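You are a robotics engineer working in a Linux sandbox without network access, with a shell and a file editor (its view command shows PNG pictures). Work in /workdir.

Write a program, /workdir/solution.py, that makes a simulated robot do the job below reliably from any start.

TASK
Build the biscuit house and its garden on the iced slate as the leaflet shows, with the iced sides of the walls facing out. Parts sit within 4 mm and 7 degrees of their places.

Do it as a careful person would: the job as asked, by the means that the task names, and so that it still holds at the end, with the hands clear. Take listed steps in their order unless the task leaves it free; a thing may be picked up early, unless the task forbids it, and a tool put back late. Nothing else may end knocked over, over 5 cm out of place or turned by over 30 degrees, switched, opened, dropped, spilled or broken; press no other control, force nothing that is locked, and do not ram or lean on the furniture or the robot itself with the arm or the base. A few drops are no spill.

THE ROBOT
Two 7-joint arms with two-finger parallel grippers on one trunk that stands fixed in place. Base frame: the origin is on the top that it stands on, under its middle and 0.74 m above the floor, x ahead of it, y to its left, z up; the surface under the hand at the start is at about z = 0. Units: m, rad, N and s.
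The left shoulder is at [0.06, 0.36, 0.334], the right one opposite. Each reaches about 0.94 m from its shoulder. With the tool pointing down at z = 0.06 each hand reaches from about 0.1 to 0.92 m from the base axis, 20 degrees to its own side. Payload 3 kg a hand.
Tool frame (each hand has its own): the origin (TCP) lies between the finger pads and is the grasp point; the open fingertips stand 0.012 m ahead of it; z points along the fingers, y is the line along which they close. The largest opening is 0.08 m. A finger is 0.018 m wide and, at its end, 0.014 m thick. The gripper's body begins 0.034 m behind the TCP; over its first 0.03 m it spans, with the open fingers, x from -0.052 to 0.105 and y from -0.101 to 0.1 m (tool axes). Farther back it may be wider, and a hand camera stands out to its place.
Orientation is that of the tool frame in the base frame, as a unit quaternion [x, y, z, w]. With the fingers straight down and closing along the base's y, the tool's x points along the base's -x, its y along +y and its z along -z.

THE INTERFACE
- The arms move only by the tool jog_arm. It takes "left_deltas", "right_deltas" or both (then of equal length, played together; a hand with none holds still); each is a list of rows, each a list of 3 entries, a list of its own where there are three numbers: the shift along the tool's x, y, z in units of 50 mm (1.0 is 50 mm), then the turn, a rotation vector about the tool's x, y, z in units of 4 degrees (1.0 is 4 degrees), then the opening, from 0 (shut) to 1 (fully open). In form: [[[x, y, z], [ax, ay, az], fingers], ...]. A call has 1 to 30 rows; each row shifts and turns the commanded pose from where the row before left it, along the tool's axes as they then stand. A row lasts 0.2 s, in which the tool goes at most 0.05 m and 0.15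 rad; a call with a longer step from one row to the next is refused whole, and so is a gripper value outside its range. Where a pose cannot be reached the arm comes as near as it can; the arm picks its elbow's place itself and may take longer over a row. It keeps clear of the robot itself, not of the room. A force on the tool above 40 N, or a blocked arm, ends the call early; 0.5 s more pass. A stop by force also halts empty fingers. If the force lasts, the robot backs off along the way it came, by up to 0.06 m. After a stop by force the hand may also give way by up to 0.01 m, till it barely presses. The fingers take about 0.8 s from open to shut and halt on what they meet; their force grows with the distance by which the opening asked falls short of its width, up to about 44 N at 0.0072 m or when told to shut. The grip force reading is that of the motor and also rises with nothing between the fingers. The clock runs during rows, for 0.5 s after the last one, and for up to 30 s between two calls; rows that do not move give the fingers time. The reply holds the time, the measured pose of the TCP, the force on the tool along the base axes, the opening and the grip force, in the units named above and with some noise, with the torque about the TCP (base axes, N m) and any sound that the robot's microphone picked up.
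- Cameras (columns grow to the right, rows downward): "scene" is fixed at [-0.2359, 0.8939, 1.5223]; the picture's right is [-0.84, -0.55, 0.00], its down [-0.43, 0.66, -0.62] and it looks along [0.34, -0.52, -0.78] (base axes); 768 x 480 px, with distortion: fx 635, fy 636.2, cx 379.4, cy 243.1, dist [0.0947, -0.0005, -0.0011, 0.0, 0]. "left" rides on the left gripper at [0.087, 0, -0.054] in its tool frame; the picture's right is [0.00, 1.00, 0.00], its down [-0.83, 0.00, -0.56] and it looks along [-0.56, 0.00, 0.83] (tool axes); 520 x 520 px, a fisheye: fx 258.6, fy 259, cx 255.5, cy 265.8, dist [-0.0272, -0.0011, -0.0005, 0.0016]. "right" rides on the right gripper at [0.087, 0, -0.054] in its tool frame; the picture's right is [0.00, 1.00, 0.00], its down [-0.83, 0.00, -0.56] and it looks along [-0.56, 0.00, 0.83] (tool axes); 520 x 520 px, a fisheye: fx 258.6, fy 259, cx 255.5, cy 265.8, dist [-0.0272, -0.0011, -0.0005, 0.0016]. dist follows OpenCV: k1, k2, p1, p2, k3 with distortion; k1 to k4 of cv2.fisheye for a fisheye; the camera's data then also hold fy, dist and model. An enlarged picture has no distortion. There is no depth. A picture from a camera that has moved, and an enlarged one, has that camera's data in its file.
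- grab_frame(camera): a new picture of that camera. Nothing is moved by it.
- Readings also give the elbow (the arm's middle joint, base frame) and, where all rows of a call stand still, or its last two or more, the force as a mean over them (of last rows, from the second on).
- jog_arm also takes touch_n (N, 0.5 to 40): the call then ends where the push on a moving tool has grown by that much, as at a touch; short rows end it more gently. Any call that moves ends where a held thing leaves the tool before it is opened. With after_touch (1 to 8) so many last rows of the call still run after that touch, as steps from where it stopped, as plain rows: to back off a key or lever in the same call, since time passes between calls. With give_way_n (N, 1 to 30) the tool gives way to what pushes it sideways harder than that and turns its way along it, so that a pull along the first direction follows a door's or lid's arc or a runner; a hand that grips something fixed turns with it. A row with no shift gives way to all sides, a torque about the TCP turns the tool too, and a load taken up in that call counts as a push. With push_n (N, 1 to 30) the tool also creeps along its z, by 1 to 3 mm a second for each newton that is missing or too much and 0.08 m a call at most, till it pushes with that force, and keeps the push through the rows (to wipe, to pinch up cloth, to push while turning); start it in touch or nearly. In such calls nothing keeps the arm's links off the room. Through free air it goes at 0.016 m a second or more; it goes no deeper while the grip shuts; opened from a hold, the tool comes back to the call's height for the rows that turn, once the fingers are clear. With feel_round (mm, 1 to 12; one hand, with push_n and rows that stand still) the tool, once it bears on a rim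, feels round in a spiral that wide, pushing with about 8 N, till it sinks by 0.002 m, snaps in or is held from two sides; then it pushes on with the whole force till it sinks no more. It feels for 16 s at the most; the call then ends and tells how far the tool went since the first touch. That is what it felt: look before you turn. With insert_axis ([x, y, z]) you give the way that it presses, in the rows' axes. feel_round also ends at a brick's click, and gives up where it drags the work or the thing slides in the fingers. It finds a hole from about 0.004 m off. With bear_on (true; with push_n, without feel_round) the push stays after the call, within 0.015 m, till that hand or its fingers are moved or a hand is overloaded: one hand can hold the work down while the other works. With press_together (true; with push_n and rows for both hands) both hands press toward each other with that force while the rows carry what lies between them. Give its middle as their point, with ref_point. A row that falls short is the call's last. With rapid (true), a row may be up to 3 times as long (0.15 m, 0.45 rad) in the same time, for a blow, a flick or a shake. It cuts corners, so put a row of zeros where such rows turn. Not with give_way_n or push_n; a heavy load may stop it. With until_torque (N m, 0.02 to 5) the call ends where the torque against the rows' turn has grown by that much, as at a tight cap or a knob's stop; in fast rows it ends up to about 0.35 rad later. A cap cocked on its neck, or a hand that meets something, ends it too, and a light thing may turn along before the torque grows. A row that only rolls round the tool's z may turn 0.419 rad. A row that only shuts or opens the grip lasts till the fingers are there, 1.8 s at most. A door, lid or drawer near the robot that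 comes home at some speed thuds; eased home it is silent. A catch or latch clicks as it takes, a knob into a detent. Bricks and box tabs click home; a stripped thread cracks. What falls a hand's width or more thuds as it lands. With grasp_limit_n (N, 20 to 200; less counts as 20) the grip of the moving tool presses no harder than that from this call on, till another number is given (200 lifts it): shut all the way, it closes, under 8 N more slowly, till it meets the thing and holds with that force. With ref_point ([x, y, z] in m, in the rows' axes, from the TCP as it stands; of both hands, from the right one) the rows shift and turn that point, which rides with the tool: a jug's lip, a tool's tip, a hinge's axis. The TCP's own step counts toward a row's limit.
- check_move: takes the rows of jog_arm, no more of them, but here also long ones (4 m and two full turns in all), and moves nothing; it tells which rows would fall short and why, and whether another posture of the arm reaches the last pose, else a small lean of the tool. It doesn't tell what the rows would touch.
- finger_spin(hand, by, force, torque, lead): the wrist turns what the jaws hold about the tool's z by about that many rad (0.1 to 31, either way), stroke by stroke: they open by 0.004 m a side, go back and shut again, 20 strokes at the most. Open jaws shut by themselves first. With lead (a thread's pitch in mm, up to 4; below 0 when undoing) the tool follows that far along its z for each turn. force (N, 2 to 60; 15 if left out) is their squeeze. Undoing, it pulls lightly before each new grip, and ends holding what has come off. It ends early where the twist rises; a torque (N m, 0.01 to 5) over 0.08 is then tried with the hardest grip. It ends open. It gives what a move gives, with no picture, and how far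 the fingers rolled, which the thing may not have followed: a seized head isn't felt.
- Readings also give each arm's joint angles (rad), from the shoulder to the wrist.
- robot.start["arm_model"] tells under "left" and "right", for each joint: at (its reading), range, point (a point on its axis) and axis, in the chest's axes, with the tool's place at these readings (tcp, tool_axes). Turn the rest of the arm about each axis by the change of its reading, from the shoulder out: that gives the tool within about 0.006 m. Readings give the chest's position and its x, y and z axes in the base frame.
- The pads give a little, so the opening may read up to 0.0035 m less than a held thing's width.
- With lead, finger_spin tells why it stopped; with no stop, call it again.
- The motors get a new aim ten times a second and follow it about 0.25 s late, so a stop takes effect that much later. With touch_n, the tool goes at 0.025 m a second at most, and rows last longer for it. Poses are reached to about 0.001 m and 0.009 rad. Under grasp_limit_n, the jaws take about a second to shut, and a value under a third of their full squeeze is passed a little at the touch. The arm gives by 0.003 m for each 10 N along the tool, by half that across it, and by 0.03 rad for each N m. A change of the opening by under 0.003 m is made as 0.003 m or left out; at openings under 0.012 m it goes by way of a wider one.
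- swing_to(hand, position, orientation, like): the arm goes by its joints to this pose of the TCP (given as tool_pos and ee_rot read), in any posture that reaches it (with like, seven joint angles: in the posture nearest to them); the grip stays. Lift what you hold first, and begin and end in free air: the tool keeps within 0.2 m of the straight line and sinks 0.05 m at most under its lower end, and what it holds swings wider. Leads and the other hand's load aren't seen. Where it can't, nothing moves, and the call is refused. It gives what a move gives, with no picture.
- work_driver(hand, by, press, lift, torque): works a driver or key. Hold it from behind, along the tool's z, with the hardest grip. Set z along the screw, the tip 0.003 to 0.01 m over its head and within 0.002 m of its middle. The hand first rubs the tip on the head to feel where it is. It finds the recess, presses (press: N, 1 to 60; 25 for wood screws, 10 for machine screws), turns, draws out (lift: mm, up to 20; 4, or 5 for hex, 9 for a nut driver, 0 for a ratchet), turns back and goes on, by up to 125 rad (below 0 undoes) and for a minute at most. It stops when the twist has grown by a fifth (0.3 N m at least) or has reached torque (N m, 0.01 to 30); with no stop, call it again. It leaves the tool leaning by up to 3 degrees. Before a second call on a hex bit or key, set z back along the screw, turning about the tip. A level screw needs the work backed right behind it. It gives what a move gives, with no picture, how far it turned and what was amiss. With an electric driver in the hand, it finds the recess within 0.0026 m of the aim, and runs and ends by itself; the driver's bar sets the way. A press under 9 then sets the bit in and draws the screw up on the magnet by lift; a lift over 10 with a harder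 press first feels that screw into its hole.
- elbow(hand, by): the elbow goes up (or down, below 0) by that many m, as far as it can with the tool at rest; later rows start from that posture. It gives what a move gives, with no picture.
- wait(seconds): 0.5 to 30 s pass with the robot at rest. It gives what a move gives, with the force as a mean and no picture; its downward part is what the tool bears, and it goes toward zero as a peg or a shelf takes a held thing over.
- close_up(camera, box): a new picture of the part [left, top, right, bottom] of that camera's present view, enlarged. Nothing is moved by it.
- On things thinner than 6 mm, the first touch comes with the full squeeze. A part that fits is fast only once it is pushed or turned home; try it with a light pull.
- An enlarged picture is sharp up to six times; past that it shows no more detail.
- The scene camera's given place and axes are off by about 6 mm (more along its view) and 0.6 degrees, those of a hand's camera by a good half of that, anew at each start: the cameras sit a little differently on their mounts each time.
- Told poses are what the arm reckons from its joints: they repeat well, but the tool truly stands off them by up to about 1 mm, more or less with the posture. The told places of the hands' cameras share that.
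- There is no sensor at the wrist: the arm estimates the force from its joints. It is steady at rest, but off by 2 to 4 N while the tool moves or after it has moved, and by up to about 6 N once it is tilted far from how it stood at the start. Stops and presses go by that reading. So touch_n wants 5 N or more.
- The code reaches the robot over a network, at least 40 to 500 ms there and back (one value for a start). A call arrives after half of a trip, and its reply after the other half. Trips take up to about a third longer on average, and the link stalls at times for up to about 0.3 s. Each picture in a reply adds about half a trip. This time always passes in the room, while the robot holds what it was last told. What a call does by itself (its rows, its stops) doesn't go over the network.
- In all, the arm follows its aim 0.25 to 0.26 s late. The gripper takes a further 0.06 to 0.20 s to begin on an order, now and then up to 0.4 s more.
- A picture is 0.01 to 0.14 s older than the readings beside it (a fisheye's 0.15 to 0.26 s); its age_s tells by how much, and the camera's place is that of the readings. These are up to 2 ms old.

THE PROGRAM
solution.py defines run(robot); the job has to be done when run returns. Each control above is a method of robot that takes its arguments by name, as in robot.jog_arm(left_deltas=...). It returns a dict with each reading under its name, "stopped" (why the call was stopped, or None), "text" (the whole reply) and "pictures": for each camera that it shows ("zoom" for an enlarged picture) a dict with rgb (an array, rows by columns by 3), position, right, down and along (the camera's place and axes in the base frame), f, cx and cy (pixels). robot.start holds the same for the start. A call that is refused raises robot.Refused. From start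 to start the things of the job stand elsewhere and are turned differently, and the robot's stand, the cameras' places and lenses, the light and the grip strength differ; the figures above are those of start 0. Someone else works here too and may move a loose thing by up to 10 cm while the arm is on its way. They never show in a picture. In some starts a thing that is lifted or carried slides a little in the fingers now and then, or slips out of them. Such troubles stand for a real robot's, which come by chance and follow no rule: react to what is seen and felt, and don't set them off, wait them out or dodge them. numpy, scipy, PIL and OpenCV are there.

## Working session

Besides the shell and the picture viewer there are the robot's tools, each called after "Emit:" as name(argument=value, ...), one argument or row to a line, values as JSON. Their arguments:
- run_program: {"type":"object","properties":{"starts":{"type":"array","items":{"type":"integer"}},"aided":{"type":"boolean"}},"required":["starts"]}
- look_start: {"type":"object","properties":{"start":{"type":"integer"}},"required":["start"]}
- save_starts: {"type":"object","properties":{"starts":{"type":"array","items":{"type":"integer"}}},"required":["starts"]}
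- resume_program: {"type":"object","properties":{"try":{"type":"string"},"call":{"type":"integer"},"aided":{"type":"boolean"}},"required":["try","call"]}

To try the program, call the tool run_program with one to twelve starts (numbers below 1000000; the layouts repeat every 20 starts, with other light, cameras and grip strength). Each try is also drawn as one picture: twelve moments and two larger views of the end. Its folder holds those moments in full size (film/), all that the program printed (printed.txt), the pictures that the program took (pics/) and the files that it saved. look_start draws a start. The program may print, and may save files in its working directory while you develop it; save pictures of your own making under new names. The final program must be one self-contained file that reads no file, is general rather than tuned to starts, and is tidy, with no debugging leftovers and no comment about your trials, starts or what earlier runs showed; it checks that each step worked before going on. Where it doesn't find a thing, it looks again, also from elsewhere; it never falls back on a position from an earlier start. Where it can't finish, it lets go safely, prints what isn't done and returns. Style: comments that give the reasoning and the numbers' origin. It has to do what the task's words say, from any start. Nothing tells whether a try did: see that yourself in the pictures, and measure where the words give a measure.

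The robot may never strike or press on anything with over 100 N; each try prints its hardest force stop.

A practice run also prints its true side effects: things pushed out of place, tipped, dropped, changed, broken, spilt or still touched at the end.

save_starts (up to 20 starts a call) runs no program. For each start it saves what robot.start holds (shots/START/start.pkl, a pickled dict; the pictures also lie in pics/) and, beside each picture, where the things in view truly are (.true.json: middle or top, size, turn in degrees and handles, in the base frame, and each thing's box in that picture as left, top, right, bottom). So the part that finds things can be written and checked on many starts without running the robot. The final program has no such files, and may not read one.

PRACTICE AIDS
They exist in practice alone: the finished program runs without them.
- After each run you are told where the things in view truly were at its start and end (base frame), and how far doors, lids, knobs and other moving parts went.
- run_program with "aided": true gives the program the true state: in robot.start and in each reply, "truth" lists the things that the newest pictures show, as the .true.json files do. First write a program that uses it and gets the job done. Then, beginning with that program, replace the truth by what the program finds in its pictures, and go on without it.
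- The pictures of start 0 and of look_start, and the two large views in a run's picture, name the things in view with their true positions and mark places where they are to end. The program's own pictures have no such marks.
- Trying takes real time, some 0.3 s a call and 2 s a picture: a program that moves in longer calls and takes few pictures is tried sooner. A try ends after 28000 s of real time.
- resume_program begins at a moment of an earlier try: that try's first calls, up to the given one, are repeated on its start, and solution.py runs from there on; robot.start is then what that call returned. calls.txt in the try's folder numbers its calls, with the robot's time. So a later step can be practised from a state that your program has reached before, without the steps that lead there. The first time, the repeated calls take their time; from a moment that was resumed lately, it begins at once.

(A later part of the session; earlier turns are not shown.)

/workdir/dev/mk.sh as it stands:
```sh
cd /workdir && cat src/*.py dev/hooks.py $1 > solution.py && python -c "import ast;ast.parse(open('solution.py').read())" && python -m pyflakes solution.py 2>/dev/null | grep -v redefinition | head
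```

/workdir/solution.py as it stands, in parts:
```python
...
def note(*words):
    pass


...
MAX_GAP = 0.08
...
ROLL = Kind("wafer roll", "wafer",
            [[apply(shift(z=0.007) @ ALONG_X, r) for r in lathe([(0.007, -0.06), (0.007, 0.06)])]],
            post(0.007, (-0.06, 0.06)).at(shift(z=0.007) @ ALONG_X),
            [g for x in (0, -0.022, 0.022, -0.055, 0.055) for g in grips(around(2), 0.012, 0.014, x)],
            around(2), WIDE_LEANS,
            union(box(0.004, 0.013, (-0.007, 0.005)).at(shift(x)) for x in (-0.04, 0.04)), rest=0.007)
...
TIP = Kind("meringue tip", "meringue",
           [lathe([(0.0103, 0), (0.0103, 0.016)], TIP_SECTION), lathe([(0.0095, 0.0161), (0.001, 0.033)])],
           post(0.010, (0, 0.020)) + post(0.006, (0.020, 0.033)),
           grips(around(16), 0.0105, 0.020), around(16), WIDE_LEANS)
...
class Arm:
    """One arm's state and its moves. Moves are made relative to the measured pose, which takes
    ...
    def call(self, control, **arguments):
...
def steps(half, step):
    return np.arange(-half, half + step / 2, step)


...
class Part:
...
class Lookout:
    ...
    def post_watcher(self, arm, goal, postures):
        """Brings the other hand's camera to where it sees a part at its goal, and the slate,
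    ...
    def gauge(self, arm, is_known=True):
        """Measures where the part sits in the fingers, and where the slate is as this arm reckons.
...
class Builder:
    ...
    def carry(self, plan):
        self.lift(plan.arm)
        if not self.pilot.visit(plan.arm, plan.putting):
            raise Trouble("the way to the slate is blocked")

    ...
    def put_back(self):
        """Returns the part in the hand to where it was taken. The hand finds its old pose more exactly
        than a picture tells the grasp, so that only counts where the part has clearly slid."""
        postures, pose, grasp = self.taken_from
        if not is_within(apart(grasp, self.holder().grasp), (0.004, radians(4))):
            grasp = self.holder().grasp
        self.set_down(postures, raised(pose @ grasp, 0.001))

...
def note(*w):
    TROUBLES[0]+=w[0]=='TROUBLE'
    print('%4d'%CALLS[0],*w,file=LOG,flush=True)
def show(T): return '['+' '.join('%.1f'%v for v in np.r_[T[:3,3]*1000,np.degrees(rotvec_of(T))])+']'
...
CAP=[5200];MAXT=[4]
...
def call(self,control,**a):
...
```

```bash
cd /workdir; cat src/j_looking.py src/h_paths.py
```

```text
# ---------------------------------------------------------------- looking

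SLATE_CORNERS = lattice([-SLATE_HALF[0], SLATE_HALF[0]], [-SLATE_HALF[1], SLATE_HALF[1]], [0, ICING_TOP])
# The directions from which the left hand surveys its half of the bench; the right one mirrors them:
# target x and y, heading and pitch in degrees, distance.
OVERVIEW = (0.33, 0.0, -30, 78, 0.42)
BENCH_VIEWS = [(0.42, 0.27, 0, 58, 0.34), (0.36, 0.30, 90, 68, 0.36), (0.28, 0.40, -175, 72, 0.36),
               (0.38, 0.38, -80, 72, 0.36)]
GOOD_FIT, POOR_FIT = 0.33, 0.2      # see quality()
# What to expect of the slate in a view, given another one: each posture has its own error.
BETWEEN_POSTURES = [0.002, 0.002, 0.001, radians(0.15), radians(0.15), radians(0.3)]
# The pads fix a part along the line on which they close; it may slide and swivel between them.
IN_THE_FINGERS = [0.003, 0.001, 0.002, 0.02, 0.1, 0.04]


def alike(kind):
    """Until their icing has been looked at, the two gables are alike."""
    return DOOR_GABLE if kind is WINDOW_GABLE else kind


def slate_rims(slate):
    """The piped rims of grooves and sockets, which hide the foot of a part."""
    return SLATE_SOLIDS.at(slate).only(slice(1, None))


def fit_held(kind, pose, pads, own, watched, slate, solids, looseness=1.0):
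    """Fits a held part and the slate together, in the holding hand's view and the other one's.
    `slate` is as the other hand sees it. Gives the poses of both as the holding arm reckons, and
    how well the views agree with the part's."""
    spreads = np.array(BETWEEN_POSTURES + IN_THE_FINGERS)
    if kind in STARS:
        spreads[11] = 0.15
    elif kind.colours == "biscuit":     # gripped by its faces, it lies flat on the pads
        spreads[[9, 11]] = 0.004
    spreads[6:] *= looseness
    in_pads, hiding = inv(pads) @ pose, solids + slate_rims(slate)

    def poses(numbers):
        S, P = slate @ nudge(numbers[:6]), pads @ nudge(numbers[6:]) @ in_pads
        return S, P, slate @ inv(S) @ P

    def match(numbers, reach):
        S, P, seen = poses(numbers)
        return [match_slate(own, S, reach, solids + kind.solids.at(P)), match_part(kind, P, own, reach, hiding),
                match_part(kind, seen, watched, reach, hiding)]

    offset = inv(slate) @ fit_slate(own, slate, solids + kind.solids.at(pose))[0]
    numbers = np.r_[offset[:3, 3], rotvec_of(offset), np.zeros(6)]
    numbers[6:] = best_guess(match(numbers, 0.007)[1:], lambda six: poses(np.r_[numbers[:6], six])[1:], spreads[6:])
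    for reach in (0.002, 0.0013, 0.001):
        matches = match(numbers, reach)
        numbers = solve(lambda u: np.concatenate([softened(m.misses(T)) for m, T in zip(matches, poses(u))]),
                        spreads, numbers)
    S, P, seen = poses(numbers)
    note("  held", [(len(m.points), float(round(agreement([m], T), 2))) for m, T in zip(matches, (S, P, seen))],
         (numbers * np.array([1000] * 3 + [57.3] * 3 + [1000] * 3 + [57.3] * 3)).round(1).tolist())
    return S, P, (agreement(matches[1:2], P) + agreement(matches[2:], seen)) / 2


class Lookout:
    """Takes the pictures that tell where things are, and keeps the scene up to date."""

    def __init__(self, arms, pilot):
        self.arms, self.pilot, self.scene = arms, pilot, pilot.scene
        self.is_watched = False

    def aim(self, arm, target, heading, pitch, distance):
        """Brings the camera to see the target from about this direction (in degrees)."""
        choices = [(abs(turned) / 60 + steeper / 12 + 12 * farther,
                    viewpoint(arm, target, radians(heading + turned), radians(pitch + steeper), distance + farther))
                   for turned in (0, 15, -15, 30, -30, 60, -60) for steeper in (0, 8, 16) for farther in (0, 0.05)]
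        arm.open_wide()
        if not self.pilot.go_to_one_of(arm, choices):
            return False
        arm.rest()
        return True

    def overview(self, arm):
        x, y, heading, pitch, distance = OVERVIEW
        if not self.aim(arm, np.array([x, y, 0]), heading * arm.side, pitch, distance):
            raise Trouble("the %s hand can't get over the bench" % arm.hand)
        return arm.snap()

    def bench_views(self, arm, turned=0):
        views = []
        for x, y, heading, pitch, distance in BENCH_VIEWS:
            target = np.array([x, y * arm.side, 0])
            if self.aim(arm, target, (heading + turned) * arm.side, pitch, distance):
                views += [arm.snap(), arm.snap(disc(target, 0.17))]
        return views

    def calibrate(self, arm):
        """Calibrates the arm's camera on the slate; gives its views of the bench. Where the
        close views don't agree, the slate was moved in between, and it starts anew."""
        for _ in range(3):
            wide = self.overview(arm)
            slate = spot_slate(wide)
            close = [arm.snap(disc(slate[:3, 3], 0.15)) for heading in (-130, -40, 50)
                     if self.aim(arm, slate[:3, 3], heading * arm.side, 76, 0.33)]
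            views = [wide] + self.bench_views(arm)
            slate = calibrate(arm.eye, close + views[:1] + views[1::2], slate)
            agreed = [agreement([match_slate(view, slate, 0.0015, Solids())], slate) for view in close]
            note("calibrated", arm.hand, np.round(agreed, 2), slate[:3, 3].round(4), round(math.degrees(yaw_of(slate)), 2))
            if len(agreed) > 1 and min(agreed) > 0.4:
                arm.eye.white, self.scene.slate = white_of(close, slate), slate
                return views
        raise Trouble("the slate was not found")

    def free_arms(self):
        return [arm for arm in self.arms if not arm.load]

    def survey(self, places, views=None):
        """Finds the boards and the parts for these places anew: where they were before, anywhere
        on the bench, fallen into their places, and at last in pictures from other sides."""
        scene = self.scene
        views = views or [view for arm in self.free_arms() for view in self.bench_views(arm)]
        scene.read_bench(views)
        before = [part for part in scene.parts if not part.place]
        scene.parts = [part for part in scene.parts if part.place]
        missing, found = [alike(place.kind) for place in places], []

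        def look(least, candidates=None):
            for part in scene.find(missing, candidates or scene.likely_stances(missing, views), views, least):
                missing.remove(part.kind)
                found.append(part)

        if before:
            look(GOOD_FIT, [(alike(part.kind), [slightly_turned(part.kind, part.pose)]) for part in before])
        look(GOOD_FIT)
        look(0.8 * GOOD_FIT)
        if missing:
            views = views + [view for arm in self.free_arms() for view in self.bench_views(arm, 45)]
            look(0.8 * GOOD_FIT)
            look(POOR_FIT, [(alike(p.kind), [slightly_turned(p.kind, scene.slate @ p.pose)]) for p in places[:3]])
            look(POOR_FIT)
        redness = {part: self.face_out(part, views) for part in found if part.kind in (DOOR_GABLE, WALL)}
        gables = sorted((part for part in redness if part.kind is DOOR_GABLE), key=redness.get)
        wanted = [place.kind for place in places]
        if WINDOW_GABLE in wanted and gables and (DOOR_GABLE not in wanted or redness[gables[0]] < 0.05):
            gables[0].kind = WINDOW_GABLE

    def face_out(self, part, views):
        """Turns a biscuit's frame so that the icing is on its -y side; gives the share of red there."""
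        solids = self.scene.part_solids(part)
        shares = decoration(part, views, solids)
        for side in (1, -1):
            arm = max(self.free_arms(), key=lambda arm: arm.side * part.middle[1])
            if np.ptp(shares.sum(1)) < 0.04 and self.aim(arm, part.middle, math.degrees(yaw_of(part.pose)) + 90 * side,
                                                         50, 0.26):
                views = views + [arm.snap(disc(part.middle, 0.08))]
                shares = decoration(part, views, solids)
        note("icing", part.kind.name, shares.round(2).tolist())
        if shares[1].sum() > shares[0].sum():
            part.pose = part.pose @ turn(pi * Z)
        return shares[:, 1].max()

    def confirm(self, arm, part):
        """Measures a part from just above its grasp; tells whether it is still there."""
        kind = part.kind
        view = arm.snap(apply(part.pose, kind.mesh.points))
        solids = self.scene.part_solids(part) + kind.rack.at(part.pose)
        pose = search(kind, slightly_turned(kind, part.pose), lattice(steps(0.004, 0.002), steps(0.004, 0.002), [0]),
                      [view], solids)[1]
        tilt = 0.02 if part.is_upright else 0.1
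        pose, agreed = refine(kind, pose, [view], [0.002, 0.002, 0.0005, tilt, tilt, 0.1], solids)
        rating = quality(kind, pose, agreed, [view], solids)
        note(" confirm", kind.name, round(rating, 2), round(agreed, 2), show(inv(part.pose) @ pose))
        keep("confirm", kind, pose, [view], solids)
        if rating > POOR_FIT:
            self.scene.lay(part, pose)
        return rating > POOR_FIT

    def post_watcher(self, arm, goal, postures):
        """Brings the other hand's camera to where it sees a part at its goal, and the slate,
        from another side than the holding hand's camera does."""
        watcher, target = arm.other, goal.middle
        tool = arm.kinematics.forward(postures[-1])[0][0]
        own_sight = unit(target - (tool @ arm.eye.mount)[:3, 3])
        hiding = self.scene.part_solids() + arm.bodies(postures[-1]) + MAST
        skin = apply(goal.pose, goal.kind.skin)
        rim = apply(self.scene.slate, slate_edges(Z)[0][::8])
        choices = []
        for heading, pitch, distance in itertools.product(around(18), (22, 30, 40, 52), (0.32, 0.40, 0.50, 0.62)):
            pose = viewpoint(watcher, target, heading, radians(pitch), distance)
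            camera = (pose @ watcher.eye.mount)[:3, 3]
            across = norm(np.cross(own_sight, unit(target - camera)))
            seen = (1 - hiding.hide(camera, skin).mean()) * (1 - hiding.hide(camera, rim).mean())
            cramped = 10 * max(0, 0.2 - pose[0, 3])         # beside the mast
            choices.append((5 * (1 - seen * across) + 3 * distance + abs(pitch - 30) / 100 + cramped, pose))
        watcher.open_wide()
        self.is_watched = self.pilot.go_to_one_of(watcher, choices, union(arm.bodies(joints) for joints in postures))
        note(" watcher", self.is_watched, show(inv(shift(*target)) @ shift(*watcher.pose[:3, 3])))
        watcher.rest()

    def both_views(self, arm, part):
        """The hand's own view and the watcher's, with the slate as the watcher sees it. Where the
        other hand has found no place to watch from, the own camera stands in for it."""
        scene, watcher = self.scene, arm.other if self.is_watched else arm
        watched = watcher.snap(np.r_[apply(scene.slate, SLATE_CORNERS), apply(part.pose, part.kind.skin)])
        slate, agreed = fit_slate(watched, scene.slate, scene.part_solids(part) + part.solids)
        note("  slate", round(agreed, 2), show(inv(scene.slate) @ slate))
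        if agreed < 0.35:
            keep("lost", part.kind, scene.slate, [watched], scene.part_solids(part) + part.solids)
            raise Trouble("the slate is not where it was")
        return arm.snap(), watched, slate

    def gauge(self, arm, is_known=True):
        """Measures where the part sits in the fingers, and where the slate is as this arm reckons.
        Gives both views, brought into line with that. Near its place much of the part is hidden,
        so a grasp that is known already gives way only to a fit that is clearly better."""
        part, kind = arm.load, arm.load.kind
        part.pose, pads = arm.pose @ inv(arm.grasp), arm.pose @ shift(z=PAD_MIDDLE)
        own, watched, seen_slate = self.both_views(arm, part)
        solids = self.scene.part_solids()

        def fit(guess, looseness, best=(None, None, -1)):
            new = fit_held(kind, guess, pads, own, watched, seen_slate, solids, looseness)
            return new if new[2] > best[2] + 0.07 else best

        best = fit(part.pose, 0.25 if is_known else 1)
        if is_known and best[2] < 0.85:
            best = fit(part.pose, 1, best)
        if best[2] < 0.65:
            # It may have slid, swivelled between the pads or, as a star, turned round its axis.
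            poses = [pads @ turn(radians(a) * Y) @ inv(pads) @ part.pose @ turn(radians(b) * Z)
                     for a in range(-30, 31, 6) for b in ((-15, 0, 15, 30) if kind in STARS else (0,))]
            shifts = lattice(steps(0.009, 0.003), [0], np.arange(-0.006, 0.016, 0.003)) @ pads[:3, :3].T
            best = fit(search(kind, poses, shifts, [own, watched], solids + slate_rims(seen_slate))[1], 1, best)
        slate, pose, agreed = best
        watched.told = slate @ inv(seen_slate) @ watched.told
        keep("gauge", kind, pose, [own, watched], solids + slate_rims(slate))
        self.scene.set_slate(slate)
        if agreed > 0.3:
            part.pose, arm.grasp = pose, inv(pose) @ arm.pose
        return [own, watched]

    def remeasure(self, part, place, views):
        """Fits a part at its place; tells whether it is there. Much of it is hidden there, so the fit
        starts from what the place allows: in a slot, a part can only lean."""
        kind, solids = part.kind, self.scene.part_solids(part) + slate_rims(self.scene.slate)
        seat = min((self.scene.slate @ place.pose @ turn(angle * Z) for angle in kind.turns),
                   key=lambda pose: apart(pose, part.pose)[1])
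        spreads = [0.001, 0.0005, 0.0007, 0.04, 0.02, 0.01] if place.is_slot else [0.0015, 0.0015, 0.001, 0.02, 0.02, 0.08]
        pose, agreed = refine(kind, seat, views, spreads, solids, frame=seat @ shift(z=0.005))
        if agreed < 0.8:
            loose = refine(kind, part.pose, views, [0.005] * 3 + [0.1, 0.1, 0.25], solids)
            note("  loose", round(agreed, 2), round(loose[1], 2), show(inv(seat) @ loose[0]))
            pose, agreed = loose if loose[1] > agreed + 0.15 else (pose, agreed)
        note(" remeasure", kind.name, round(agreed, 2), show(inv(seat) @ pose))
        keep("remeasure%d" % (1000 * place.pose[0, 3]), kind, pose, views, solids)
        if agreed > 0.4:
            part.pose = pose
        return agreed > 0.4

    def inspect(self, arm, part, place):
        """Measures a part that this hand has just let go of; tells whether it is there."""
        own, watched, slate = self.both_views(arm, part)
        watched.told = self.scene.slate @ inv(slate) @ watched.told
        return self.remeasure(part, place, [own, watched])

    def slate_views(self):
        """Close views of the slate from several sides, all brought into line with its pose in the
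        scene. If they don't show it where it was, it is looked for from above."""
        scene, arms = self.scene, self.free_arms()
        for _ in range(3):
            fits, corners = [], apply(scene.slate, np.r_[SLATE_CORNERS, SLATE_CORNERS * [0.8, 0.8, 8]])
            for arm, heading in itertools.product(arms, (-130, -40, 30)[:4 - len(arms)]):
                if self.aim(arm, apply(scene.slate, 0.04 * Z), heading * arm.side, 52, 0.33):
                    view = arm.snap(corners)
                    fits.append((view, *fit_slate(view, scene.slate, scene.part_solids())))
            note(" slate views", [round(fit[2], 2) for fit in fits])
            fits = [fit for fit in fits if fit[2] > 0.5]
            if len(fits) > 1:
                scene.set_slate(planar(*np.mean([fit[1][:2, 3] for fit in fits], 0), 0, yaw_of(fits[0][1])))
                for view, slate, _ in fits:
                    view.told = scene.slate @ inv(slate) @ view.told
                return [fit[0] for fit in fits]
            view = self.overview(arms[0])
            scene.set_slate(spot_slate(view))
            scene.set_slate(fit_slate(view, scene.slate, scene.part_solids())[0])
        raise Trouble("the slate was not found")

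# ---------------------------------------------------------------- ways through the room

TRAVEL_HEIGHT = 0.24    # the finished house is 0.12 high, and a gable hangs 0.08 under the TCP
OPTICAL_AXIS = radians(56)      # below the horizon, with the fingers straight down
# Postures of either arm that hold its hand about 0.43 high, ever farther out at its side of the bench.
PARKING = np.array([(-0.5, -0.8, 0, 2.6, 0, 1.3, 0), (-1.1, -0.3, 0, 2.1, 0, 1.3, 0), (-1.7, 0.2, 0, 1.5, 0, 1.4, 0)])
ARM_ROOM = 0.03         # between the two arms; the robot itself stops them at about 0.015


def viewpoint(arm, target, heading, pitch, distance):
    """The tool's pose that shows the target from this direction, leaning as little as it can."""
    lean = np.clip(0.0, pitch - OPTICAL_AXIS - radians(22), pitch - OPTICAL_AXIS + radians(8))
    T = tool_down(heading, lean)
    sight = math.cos(pitch) * level(heading) - math.sin(pitch) * Z
    T[:3, 3] = target - distance * sight - T[:3, :3] @ arm.eye.mount[:3, 3]
    return T


def at_travel_height(pose):
    return raised(pose, max(0.0, TRAVEL_HEIGHT - pose[2, 3]))


def shortfall(value, wanted):
    """0 where the value is as wanted, rising to 1 where it is nil."""
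    return np.clip(1 - value / wanted, 0, None) ** 2


def posture_chain(arm, poses, solids, other):
    """The best postures for straight moves through these poses, as (cost, postures), or None.
    `other` are the other arm's bodies.

    During such moves the arm keeps near its present posture, so the first one decides them all.
    """
    kinematics, chain = arm.kinematics, []
    for pose in poses:
        options = kinematics.postures(pose)
        if not len(options):
            return None
        chain.append(options[((chain[-1][:, None] - options) ** 2).sum(2).argmin(1)] if chain else options)
    chain = np.stack(chain, 1)
    chain = chain[(kinematics.slack(chain).min(1) > 0.07)
                  & (np.abs(np.diff(chain, axis=1)).max((1, 2), initial=0) < 1.1)][::2]
    if not len(chain):
        return None
    flat = chain.reshape(-1, 7)
    tools, spheres = kinematics.forward(flat)
    own = kinematics.self_clearance(tools, spheres) - 0.03      # the robot itself stops at about 0.025
    links = (solids.distance(spheres[:, MOVING_LINKS]) - RADII[MOVING_LINKS]).min(1) - 0.01
    room = clearance(arm, flat, other.near(poses[-1][:3, 3], 0.45), with_load=False) - ARM_ROOM
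    cost = (flat ** 2 @ [0.04, 0, 0.12, 0, 0.15, 0, 0] + shortfall(kinematics.slack(flat), 0.35)
            + 2 * shortfall(np.array([own, links, room]), 0.04).sum(0))
    cost[(own < 0) | (links < 0) | (room < 0)] = np.inf
    cost = cost.reshape(chain.shape[:2]).max(1) + 0.02 * norm(chain[:, 0] - arm.joints, axis=1)
    return (cost.min(), chain[cost.argmin()]) if np.isfinite(cost.min()) else None


def clearance(arm, joints, solids, with_load=True):
    """How far hand, load and links stay from the solids, for each posture."""
    tools, spheres = arm.kinematics.forward(joints)
    skin = np.r_[COARSE_BODY_SKIN, finger_skin(round(arm.gap, 2), 0.05)]
    if arm.load and with_load:
        skin = np.r_[skin, apply(inv(arm.grasp), arm.load.kind.skin[::3])]
    points = skin @ np.swapaxes(tools[:, :3, :3], 1, 2) + tools[:, None, :3, 3]
    return np.minimum(solids.distance(points).min(1),
                      (solids.distance(spheres[:, MOVING_LINKS]) - RADII[MOVING_LINKS]).min(1))


def route(arm, goal, solids):
    """Postures that lead to the goal on straight lines between the joint angles, or None.
    Random trees grow from both ends, mostly by way of the folded arm, until they meet; then the way
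    is shortened. The hand stays low and keeps pointing down: high over its shoulder, the robot
    would choose quite another posture than the one asked for."""
    kinematics, chance, ends = arm.kinematics, np.random.default_rng(0), np.array([arm.joints, goal])

    def margins(line):
        tools, spheres = kinematics.forward(line)
        return np.c_[clearance(arm, line, solids), kinematics.self_clearance(tools, spheres),
                     tools[:, 2, 3], -tools[:, 2, 3], -tools[:, 2, 2]]

    least = np.minimum([0.03, 0.03, TRAVEL_HEIGHT - 0.05, -0.56, 0.5],
                       margins(ends).min(0) - [0.004, 0.004, 0.05, 0.03, 0.3])

    def advance(a, b):
        """The farthest that the arm gets from a towards b, less a margin where it is blocked."""
        line = np.linspace(a, b, int(norm(b - a) / 0.1) + 3)
        blocked = (margins(line) < least).any(1)
        return line[max(0, blocked.argmax() - 2)] if blocked.any() else b

    def grow(tree, aim):
        branch = min(tree, key=lambda way: norm(way[-1] - aim))
        tree.append(branch + [advance(branch[-1], aim)])
        return tree[-1]

    trees = [[arm.joints]], [[goal]]
    for i in range(150):
        aim = ends[0] + chance.uniform(size=7) * (ends[1] - ends[0])
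        aim[1:6] += chance.uniform() * (PARKING[0] - aim)[1:6]
        aim += min(0.2 + i / 100, 0.8) * chance.normal(size=7) * [1, 0.5, 0.7, 0.5, 0.5, 0.5, 1]
        first = grow(trees[i % 2], np.clip(aim, kinematics.low + 0.2, kinematics.high - 0.2)) if i else trees[0][0]
        second = grow(trees[1 - i % 2], first[-1])
        if second[-1] is first[-1]:
            way, short = (first + second[-2::-1])[::(-1) ** i], []
            while len(way) > 1:
                way = way[next((k for k in range(len(way) - 1, 1, -1) if advance(way[0], way[k]) is way[k]), 1):]
                short.append(way[0])
            return short
    return None


def is_direct(arm, start, end):
    """Whether swing_to has no reason to leave this line in joint space: the tool must keep within
    0.2 m of the straight way and sink less than 0.05 m."""
    path = arm.kinematics.forward(np.linspace(start, end, 11))[0][:, :3, 3]
    bow = norm(path - np.linspace(path[0], path[-1], 11), axis=1).max()
    return bow < 0.12 and path[:, 2].min() > min(path[0, 2], path[-1, 2]) - 0.03


def swing_along(arm, end, retries=2):
    """Follows a line in joint space, in halves where it is not direct or the robot refuses it.
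    Gives up where the arm lands in another posture, from which the line may not be free."""
    start = arm.joints
    if is_direct(arm, start, end):
        if arm.swing(end):
            return np.abs(arm.joints - end).max() < 0.25
        retries -= 1
    return retries >= 0 and swing_along(arm, (start + end) / 2, retries) and swing_along(arm, end, retries)


class Pilot:
    """Brings the arms from one place to another, clear of the scene and of each other."""

    def __init__(self, scene):
        self.scene = scene

    def go(self, arm, goal):
        self.rise(arm)
        other = arm.other.bodies()
        for _ in range(3 if clearance(arm, goal, other)[0] > 0.7 * ARM_ROOM else 0):
            # The shoulder's housing may have to turn close by the other hand.
            before, fixed = arm.joints, self.scene.solids() + MAST
            postures = route(arm, goal, fixed + other) or route(arm, goal, fixed + other.grown(-0.012))
            if postures and all(swing_along(arm, end) for end in postures):
                return True
            if np.allclose(arm.joints, before, atol=0.02):
                break
        note("no route", arm.hand)
        return False

    def rise(self, arm):
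        if arm.pose[2, 3] < TRAVEL_HEIGHT - 0.04:
            arm.move(at_travel_height(arm.pose))

    def make_room(self, arm, postures, wanted):
        """Parks the other arm as far out as it takes to leave this much room round these postures."""
        other = arm.other
        rooms = [clearance(arm, postures, other.bodies(q)).min(initial=wanted) for q in [other.joints, *PARKING]]
        for room, parking in sorted(zip(rooms[1:], PARKING), key=lambda option: -option[0]):
            if room < rooms[0] + 0.005 or self.go(other, parking):
                return

    def visit(self, arm, postures):
        """Goes to the first posture, with room made for all of them. Where the way there is blocked,
        more room is made, and at last the arm starts anew from its own side."""
        self.rise(arm)
        self.make_room(arm, np.r_[postures, np.linspace(arm.joints, postures[0], 8)[2:]], 0.07)
        if self.go(arm, postures[0]):
            return True
        self.go(arm, PARKING[0])
        self.make_room(arm, np.r_[postures, np.linspace(arm.joints, postures[0], 8)[2:]], 0.15)
        return self.go(arm, postures[0])

    def go_to_one_of(self, arm, choices, keep_clear=None):
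        """Goes to the best of these (cost, pose) pairs. The other arm makes room, unless the
        room that it needs is given."""
        solids, options = self.scene.solids() + MAST, []
        for cost, pose in sorted(choices, key=lambda choice: choice[0]):
            if len(options) > 1 and options[0][0] < cost + 0.1:
                break
            other = keep_clear or arm.other.bodies(PARKING[-1])
            chain = posture_chain(arm, [pose], solids, other)
            if chain and clearance(arm, chain[1], solids + other)[0] > 0.04:
                options = sorted(options + [(cost + chain[0], chain[1])], key=lambda option: option[0])
        return any(self.go(arm, postures[0]) if keep_clear else self.visit(arm, postures)
                   for _, postures in options[:4])
```

```bash
cd /workdir; cat dev/skip.py dev/lg.py; ls runs | tail -12; grep -n "FILL wafer" -A14 runs/018_start23/log.txt | cut -c1-330 | head -40; tail -30 runs/018_start23/trace.txt | cut -c1-300 | head -5
```

```text
_build=Builder.build
def build(self):
    n=layout(self.arms[0].robot);note('layout',n)
    views=[view for arm in self.arms for view in self.lookout.calibrate(arm)]
    self.lookout.survey([place.kind for place in self.open_places()],views)
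    P=all_places(self)
    first={4:7,6:13,10:7}.get(n,0)
    for p in P[first:]+P[7:first]:
        try:self.fill(p)
        except Trouble as t:
            note('GAVE UP',t)
            if any(a.load for a in self.arms):return
Builder.build=build
import sys,re,glob
f=glob.glob('/workdir/runs/%s_start%s/log.txt'%tuple(sys.argv[1].split(':')))[0]
a,b=(int(x) for x in sys.argv[2:4]) if len(sys.argv)>3 else (0,99999)
drop=sys.argv[4] if len(sys.argv)>4 else ' fit |  slate |icing|felt|^ *\\d+ stopped'
last=None;n=0
for l in open(f):
    m=re.match(r' *(\d+) ',l)
    if m and not a<=int(m[1])<=b: continue
    if re.search(drop,l): continue
    if '!!' in l:
        l=re.sub(r"(left|right) joints allow a turn about the tool's z of: \[.*?\]( \| )?",'',l)
        if re.search(r'(left|right) +F ',l): continue
        l=re.sub(r'; the commanded pose.*?(?= F |$)','',l).replace('the force on the tool changed by as much as was asked','touch').replace('jog_arm ','')
        l=re.sub(r'stopped in (row \d+) \(\w+ hand\)',r'\1',l)
    l=re.sub(r' +',' ',l.rstrip()).replace(', ',',').replace('-0.0,','0,').replace('0.0,','0,')
    k=l.split(' ',2)[-1] if l.startswith(' ') else l.split(' ',1)[-1]
    if k==last: n+=1;continue
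    if n: print('   x%d'%(n+1))
    last=k;n=0;print(l[:230])
016_start4
016_start5
016_start6
017_start6
018_start20
018_start23
018_start24
018_start26
018_start27
018_start30
018_start33
018_start36
210: 312 == FILL wafer roll clock 494.1 real 1088
211- 312 PLAN wafer roll left 2.47 [57.2 -0.0 18.5 -0.0 -140.0 -0.0]
212- 315  confirm wafer roll 0.78 0.97 [-0.2 0.6 0.1 0.0 0.3 0.0]
213- 318  grip 0.0078 0.014 [0.1 -0.1 -0.0 0.1 -0.1 -0.1]
214- 321 TROUBLE the fingers closed to 8 mm on the wafer roll
215- 338  slate views [np.float64(0.82), np.float64(0.95), np.float64(0.83), np.float64(0.98)]
216- 338   loose 0.77 0.81 [-0.1 -0.8 -1.2 0.4 -0.0 -0.0]
217- 338  remeasure round window gable 0.77 [-0.1 -0.6 -1.1 0.6 -0.0 -0.0]
218- 338  JUDGE round window gable [-0.1 -0.6 -1.1 0.6 -0.0 -0.0] [0.0015 0.01  ] True
219- 338  remeasure door gable 0.81 [0.3 0.1 -0.9 0.3 -0.1 0.2]
220- 338  JUDGE door gable [0.3 0.1 -0.9 0.3 -0.1 0.2] [0.0009 0.0068] True
221- 338  remeasure roof 0.87 [-0.3 0.6 0.5 -0.0 0.0 0.1]
222- 338  JUDGE roof [0.3 -0.6 0.5 0.1 0.1 -179.9] [0.0008 0.0015] True
223- 338   loose 0.8 0.79 [-0.1 1.1 -0.0 0.2 0.3 0.0]
224- 338  remeasure roof 0.8 [-0.1 1.1 -0.0 0.2 0.3 0.0]
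--
253: 403 == FILL wafer roll clock 637.7 real 1339
254- 403 PLAN wafer roll left 2.43 [57.2 -0.0 18.5 -0.0 -140.0 0.0]
255- 406  confirm wafer roll 0.23 0.53 [0.5 0.8 0.1 -0.0 0.3 -0.2]
256- 412  grip 0.0065 0.014 [-0.8 0.3 -0.3 -0.2 0.2 0.1]
257- 415 TROUBLE the fingers closed to 6 mm on the wafer roll
258- 430  slate views [np.float64(0.82), np.float64(0.94), np.float64(0.84), np.float64(0.98)]
259- 430   loose 0.73 0.79 [0.0 -1.0 -1.2 0.1 -0.1 0.0]
260- 430  remeasure round window gable 0.73 [0.0 -0.7 -1.0 0.4 -0.1 0.0]
261- 430  JUDGE round window gable [0.0 -0.7 -1.0 0.4 -0.1 0.0] [0.0014 0.007 ] True
262- 430  remeasure door gable 0.82 [0.3 0.1 -0.9 0.4 -0.1 0.2]
263- 430  JUDGE door gable [0.3 0.1 -0.9 0.4 -0.1 0.2] [0.0009 0.0084] True
264- 430  remeasure roof 0.86 [-0.3 0.6 0.5 -0.0 0.0 0.1]
265- 430  JUDGE roof [0.3 -0.6 0.5 0.1 0.1 -179.9] [0.0008 0.0014] True
266- 430  remeasure roof 0.82 [-0.1 1.0 -0.0 0.2 0.3 -0.0]
267- 430  JUDGE roof [-0.1 1.0 -0.0 0.2 0.3 -0.0] [0.001  0.0065] True
--
295: 495 == FILL wafer roll clock 781.8 real 1606
296- 495 PLAN wafer roll left 2.48 [57.2 -0.0 18.5 -0.0 -140.0 0.0]
297- 498  confirm wafer roll 0.24 0.55 [0.1 -3.8 0.2 -0.0 0.6 0.1]
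298- 502  grip 0.0054 0.014 [0.2 -0.1 -0.3 0.2 -0.1 0.1]
299- 505 TROUBLE the fingers closed to 5 mm on the wafer roll
300- 520  slate views [np.float64(0.82), np.float64(0.95), np.float64(0.84), np.float64(0.99)]
301- 520   loose 0.75 0.81 [0.0 -0.9 -1.3 0.2 -0.1 0.0]
302- 520  remeasure round window gable 0.75 [-0.1 -0.7 -1.1 0.4 -0.1 0.0]
646 1032.6 2014 grab_frame left [353.7 202.7 234.3 69.0 -166.1 -0.0] [ 0.22  -0.55   0.302  2.862  0.216  0.82   1.117] None 0.0799 None 
647 1032.6 2015 close_up left [353.7 202.7 234.3 69.0 -166.1 -0.0] [ 0.22  -0.55   0.302  2.862  0.216  0.82   1.117] None 0.0799 None 
648 1039.8 2022 swing_to left [395.7 265.1 279.7 166.1 -68.7 0.2] [ 0.876 -0.668 -0.604  2.744 -0.422  1.016 -3.314] [ 0.8663 -0.6666 -0.5929  2.7433 -0.4182  1.0174 -3.3183] 0.0799 [-1.2, 0.0, 0.6] []
649 1040.9 2023 wait left [395.6 265.1 279.8 166.1 -68.7 0.2] [ 0.874 -0.668 -0.604  2.744 -0.422  1.016 -3.313] None 0.0799 [-1.2, 0.0, 0.7] []
650 1040.9 2024 grab_frame left [395.6 265.1 279.8 166.1 -68.7 0.2] [ 0.874 -0.668 -0.604  2.744 -0.422  1.016 -3.313] None 0.0799 None 
```

```bash
cd /workdir; grep -h "PLAN wafer\| grip .* 0.014 " runs/018_start*/log.txt | awk '!s[$1 $2]++' | cut -c1-110 | head -24; cat runs/018_start23/printed.txt | tail -12; sed -n 316,321p runs/018_start23/trace.txt | cut -c1-420; cat src/c_kin.py | head -60
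```

```text
 379 PLAN wafer roll right 3.79 [-56.2 0.0 17.9 -0.0 160.0 -0.0]
 388  grip 0.0071 0.014 [-0.2 0.0 -0.6 -0.2 -0.2 -0.1]
 312 PLAN wafer roll left 2.47 [57.2 -0.0 18.5 -0.0 -140.0 -0.0]
 318  grip 0.0078 0.014 [0.1 -0.1 -0.0 0.1 -0.1 -0.1]
 403 PLAN wafer roll left 2.43 [57.2 -0.0 18.5 -0.0 -140.0 0.0]
 412  grip 0.0065 0.014 [-0.8 0.3 -0.3 -0.2 0.2 0.1]
 495 PLAN wafer roll left 2.48 [57.2 -0.0 18.5 -0.0 -140.0 0.0]
 502  grip 0.0054 0.014 [0.2 -0.1 -0.3 0.2 -0.1 0.1]
 585 PLAN wafer roll left 2.45 [57.2 0.0 18.5 -0.0 -140.0 0.0]
 592  grip 0.0057 0.014 [0.6 0.6 0.2 0.4 -0.1 -0.1]
 323 PLAN wafer roll left 2.56 [57.2 0.0 18.5 -0.0 -140.0 0.0]
 332  grip 0.0076 0.014 [-0.2 -0.1 0.0 0.2 -0.1 0.2]
 417 PLAN wafer roll left 2.55 [57.2 -0.0 18.5 0.0 -140.0 -0.0]
 426  grip 0.0063 0.014 [0.7 -0.5 0.1 0.3 -0.1 0.1]
 509 PLAN wafer roll left 2.73 [57.2 -0.0 18.5 0.0 -140.0 0.0]
 516  grip 0.0059 0.014 [0.5 -0.2 -0.2 -0.0 0.1 -0.2]
 342 PLAN wafer roll left 2.49 [57.2 -0.0 18.5 -0.0 -140.0 -0.0]
 352  grip 0.0077 0.014 [0.8 0.5 -0.1 -0.2 -0.1 0.2]
 437 PLAN wafer roll left 2.41 [57.2 0.0 18.5 0.0 -140.0 0.0]
 444  grip 0.0067 0.014 [0.1 0.2 -0.1 0.2 0.5 -0.0]
 528 PLAN wafer roll left 2.53 [57.7 0.0 18.1 0.0 -130.0 -0.0]
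 536  grip 0.0067 0.014 [-0.7 0.2 0.2 -0.4 -0.2 0.1]
 699 PLAN wafer roll left 2.46 [57.2 -0.0 18.5 0.0 -140.0 -0.0]
 706  grip 0.0067 0.014 [-0.1 -0.0 0.4 -0.1 0.2 0.1]
Looking again: the fingers closed to 8 mm on the wafer roll.
Looking again: the fingers closed to 6 mm on the wafer roll.
Looking again: the fingers closed to 5 mm on the wafer roll.
Looking again: the fingers closed to 6 mm on the wafer roll.
Looking again: no wafer roll was found.
dev cap
316 503.3 1104 jog_arm left [257.7 451.7 60.8 102.1 -105.7 37.1] [-0.604  0.077 -0.096  2.916  0.728  0.808  0.147] None 0.023 [-0.7, 0.7, 1.0] []
317 505.3 1107 jog_arm left [257.8 451.1 35.6 102.1 -105.7 37.0] [-0.6    0.195 -0.073  2.88   0.817  0.754  0.063] None 0.023 [0.2, 0.6, 0.8] []
318 507.1 1109 jog_arm left [257.8 451.1 35.6 102.1 -105.7 37.1] [-0.6    0.195 -0.073  2.88   0.817  0.752  0.063] None 0.0078 [0.2, 0.6, 1.0] []
319 508.7 1113 jog_arm left [257.8 451.1 35.6 102.1 -105.7 37.1] [-0.6    0.195 -0.073  2.88   0.817  0.752  0.063] None 0.0243 [0.1, 0.7, 0.9] []
320 510.7 1115 jog_arm left [258.0 450.6 60.4 102.1 -105.7 37.1] [-0.599  0.077 -0.098  2.916  0.733  0.806  0.147] None 0.0243 [-0.4, 1.1, 0.1] []
321 511.7 1117 jog_arm left [257.6 451.2 95.9 102.1 -105.7 36.9] [-0.613 -0.089 -0.12   2.955  0.614  0.901  0.264] None 0.0243 [-0.4, 0.5, 1.0] []

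# ---------------------------------------------------------------- the arms' kinematics

# Link vectors with all joints at zero, from robot.start["arm_model"]; the left arm counts its
# joints 1, 3, 5 and 7 the other way round.
UPPER_ARM, FOREARM, WRIST = np.array([[0.0825, 0, 0.316], [-0.0825, 0, 0.384], [-0.088, 0, 0.207]])
SENSE = {"left": np.array([-1, 1, -1, 1, -1, 1, -1.0]), "right": np.ones(7)}
# Spheres round the links: (frame, x, y, z, radius). Frames: 0 base, 1 shoulder, 2 upper arm,
# 3 elbow, 4 forearm (from the wrist), 5 wrist.
LINK_SPHERES = np.array([
    (0, 0, 0, -0.28, 0.085), (0, -0.07, 0, -0.28, 0.08), (0, 0, 0, -0.18, 0.065), (0, 0, 0, -0.09, 0.072),
    (1, 0, 0.07, 0, 0.06), (1, 0, -0.07, 0, 0.06),
    (2, 0, 0, 0.09, 0.07), (2, 0, 0, 0.17, 0.063), (2, 0.02, 0, 0.25, 0.065),
    (3, 0, 0.055, 0, 0.058), (3, 0, -0.055, 0, 0.058),
    (4, 0, 0, -0.29, 0.062), (4, 0, 0, -0.21, 0.062), (4, 0, 0.035, -0.11, 0.06), (4, 0, -0.035, -0.11, 0.06),
    (4, 0, 0.07, 0, 0.055), (4, 0, -0.07, 0, 0.055),
    (5, 0, 0, 0, 0.056), (5, -0.088, 0, -0.02, 0.052), (5, -0.088, 0, 0.05, 0.048)])
RADII = LINK_SPHERES[:, 4]
TRUNK_LINKS, FOREARM_LINKS, WRIST_LINKS, MOVING_LINKS = slice(0, 9), slice(11, 13), slice(15, 20), slice(4, 20)
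# The robot's camera mast between the arms, from pictures: its foot, a plate, its pole and its head.
MAST = union([post(0.05, (0, 0.09)), box((-0.105, 0.07), 0.024, (0.088, 0.104)), post(0.03, (0, 0.9)),
              box(0.12, 0.12, (0.82, 1.1))])


def spin(axis, angles):
    return Rotation.from_rotvec(np.reshape(angles, (-1, 1)) * axis).as_matrix()


class Kinematics:
    def __init__(self, hand, start):
        model = start["arm_model"][hand]
        self.sense = SENSE[hand]
        self.low, self.high = np.transpose(model["range"])
        self.shoulder = np.add(model["point"][0], start["chest position"])

    def forward(self, joints):
        """Tool poses and the centres of the link spheres, for one posture in each row."""
        q = (np.atleast_2d(joints) * self.sense).T
        R1 = spin(Z, q[0])
        R3 = R1 @ spin(Y, q[1]) @ spin(Z, q[2])
        R4 = R3 @ spin(Y, q[3])
        R5 = R4 @ spin(Z, q[4])
        R6 = R5 @ spin(Y, q[5])
        elbow = self.shoulder + R3 @ UPPER_ARM
        wrist = elbow + R4 @ FOREARM
        tools = np.tile(np.eye(4), (len(R1), 1, 1))
        tools[:, :3, :3], tools[:, :3, 3] = R6 @ spin(Z, q[6]), wrist + R6 @ WRIST
        frames = [(spin(Z, 0 * q[0]), self.shoulder), (R1, self.shoulder), (R3, self.shoulder),
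                  (R3, elbow), (R5, wrist), (R6, wrist)]
        spheres = [frames[int(s[0])][0] @ s[1:4] + frames[int(s[0])][1] for s in LINK_SPHERES]
        return tools, np.stack(spheres, 1)

    def postures(self, T, steps=140):
        """All postures that reach T. With joint 7 sampled, the other six follow in closed form:
        the wrist's distance gives joint 4, its direction in the hand 5 and 6, the rest 1 to 3."""
        q7 = np.linspace(self.low[6], self.high[6], steps) * self.sense[6]
        R6 = T[:3, :3] @ spin(Z, -q7)
        wrist = T[:3, 3] - R6 @ WRIST - self.shoulder
        cosine = ((wrist ** 2).sum(1) - UPPER_ARM @ UPPER_ARM - FOREARM @ FOREARM) \
            / (2 * norm(UPPER_ARM) * norm(FOREARM))
```

```bash
cd /workdir; cat > dev/p3.py <<'EOF'

# ---- probe: gentle grips
START=int(os.getcwd().split('start')[-1].split('_')[0])
IDX=[40,41,42,43,44,45,46,47].index(START) if 40<=START<48 else 0
MAXD=[0.0005,0.001,0.0015,0.002,0.0025,0.003,0.004,0.005][IDX]
CUR=[None]
_sf=Arm.set_fingers
def sf(self,opening):
    kind=CUR[0]
    if opening==0 and (kind is ROLL or kind is TIP and IDX%2):
        w,top=(0.014,MAXD) if kind is ROLL else (0.020,0.002)
        for d in [-0.001,0,0.0005,0.001,0.0015,0.002,0.0025,0.003,0.004,0.005]:
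            if d>top+1e-6:break
            _sf(self,w+0.006)
            self.opening=w-d
            r=self.call('jog_arm',**{self.hand+'_deltas':[[[0,0,0],[0,0,0],self.opening/MAX_GAP]]*4})
            r2=self.call('wait',seconds=0.5)
            note(' STAIR',kind.name,d,r[self.hand+'_finger_gap'],r[self.hand+'_finger_force'],r2[self.hand+'_finger_gap'],r2[self.hand+'_finger_force'])
        return
    _sf(self,opening)
Arm.set_fingers=sf
_grip=Builder.grip
def grip(self,plan,part):
    CUR[0]=part.kind
    return _grip(self,plan,part)
Builder.grip=grip
_build=Builder.build
def build(self):
    roll=next((p for p in self.scene.parts if p.kind is ROLL),None)
    try:
        plan=self.plan(roll,self.places[6].way)
        note('PLAN roll',plan.arm.hand,round(plan.cost,2),show(plan.grasp))
        if self.grip(plan,roll):
            self.carry(plan)
            arm=plan.arm
            self.lookout.post_watcher(arm, Part(ROLL, self.scene.slate @ self.places[6].pose), np.r_[[arm.joints], plan.putting])
            g=arm.grasp
            self.lookout.gauge(arm,is_known=False)
            r=arm.call('wait',seconds=0.5)
            note(' CARRIED',show(inv(g)@arm.grasp),arm.gap,r[arm.hand+'_finger_force'])
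            self.put_back()
    except self.mishaps as m: note('ROLL FAILED',m)
    self.steps=self.steps[4:]
    self.all=self.places;self.places=self.places[7:]
    _build(self)
Builder.build=build
MAXT[0]=3;CAP[0]=3000
EOF
sh dev/mk.sh dev/p3.py; grep -n "def all_places" solution.py
```

```text
2370:def all_places(b): return b.places
```

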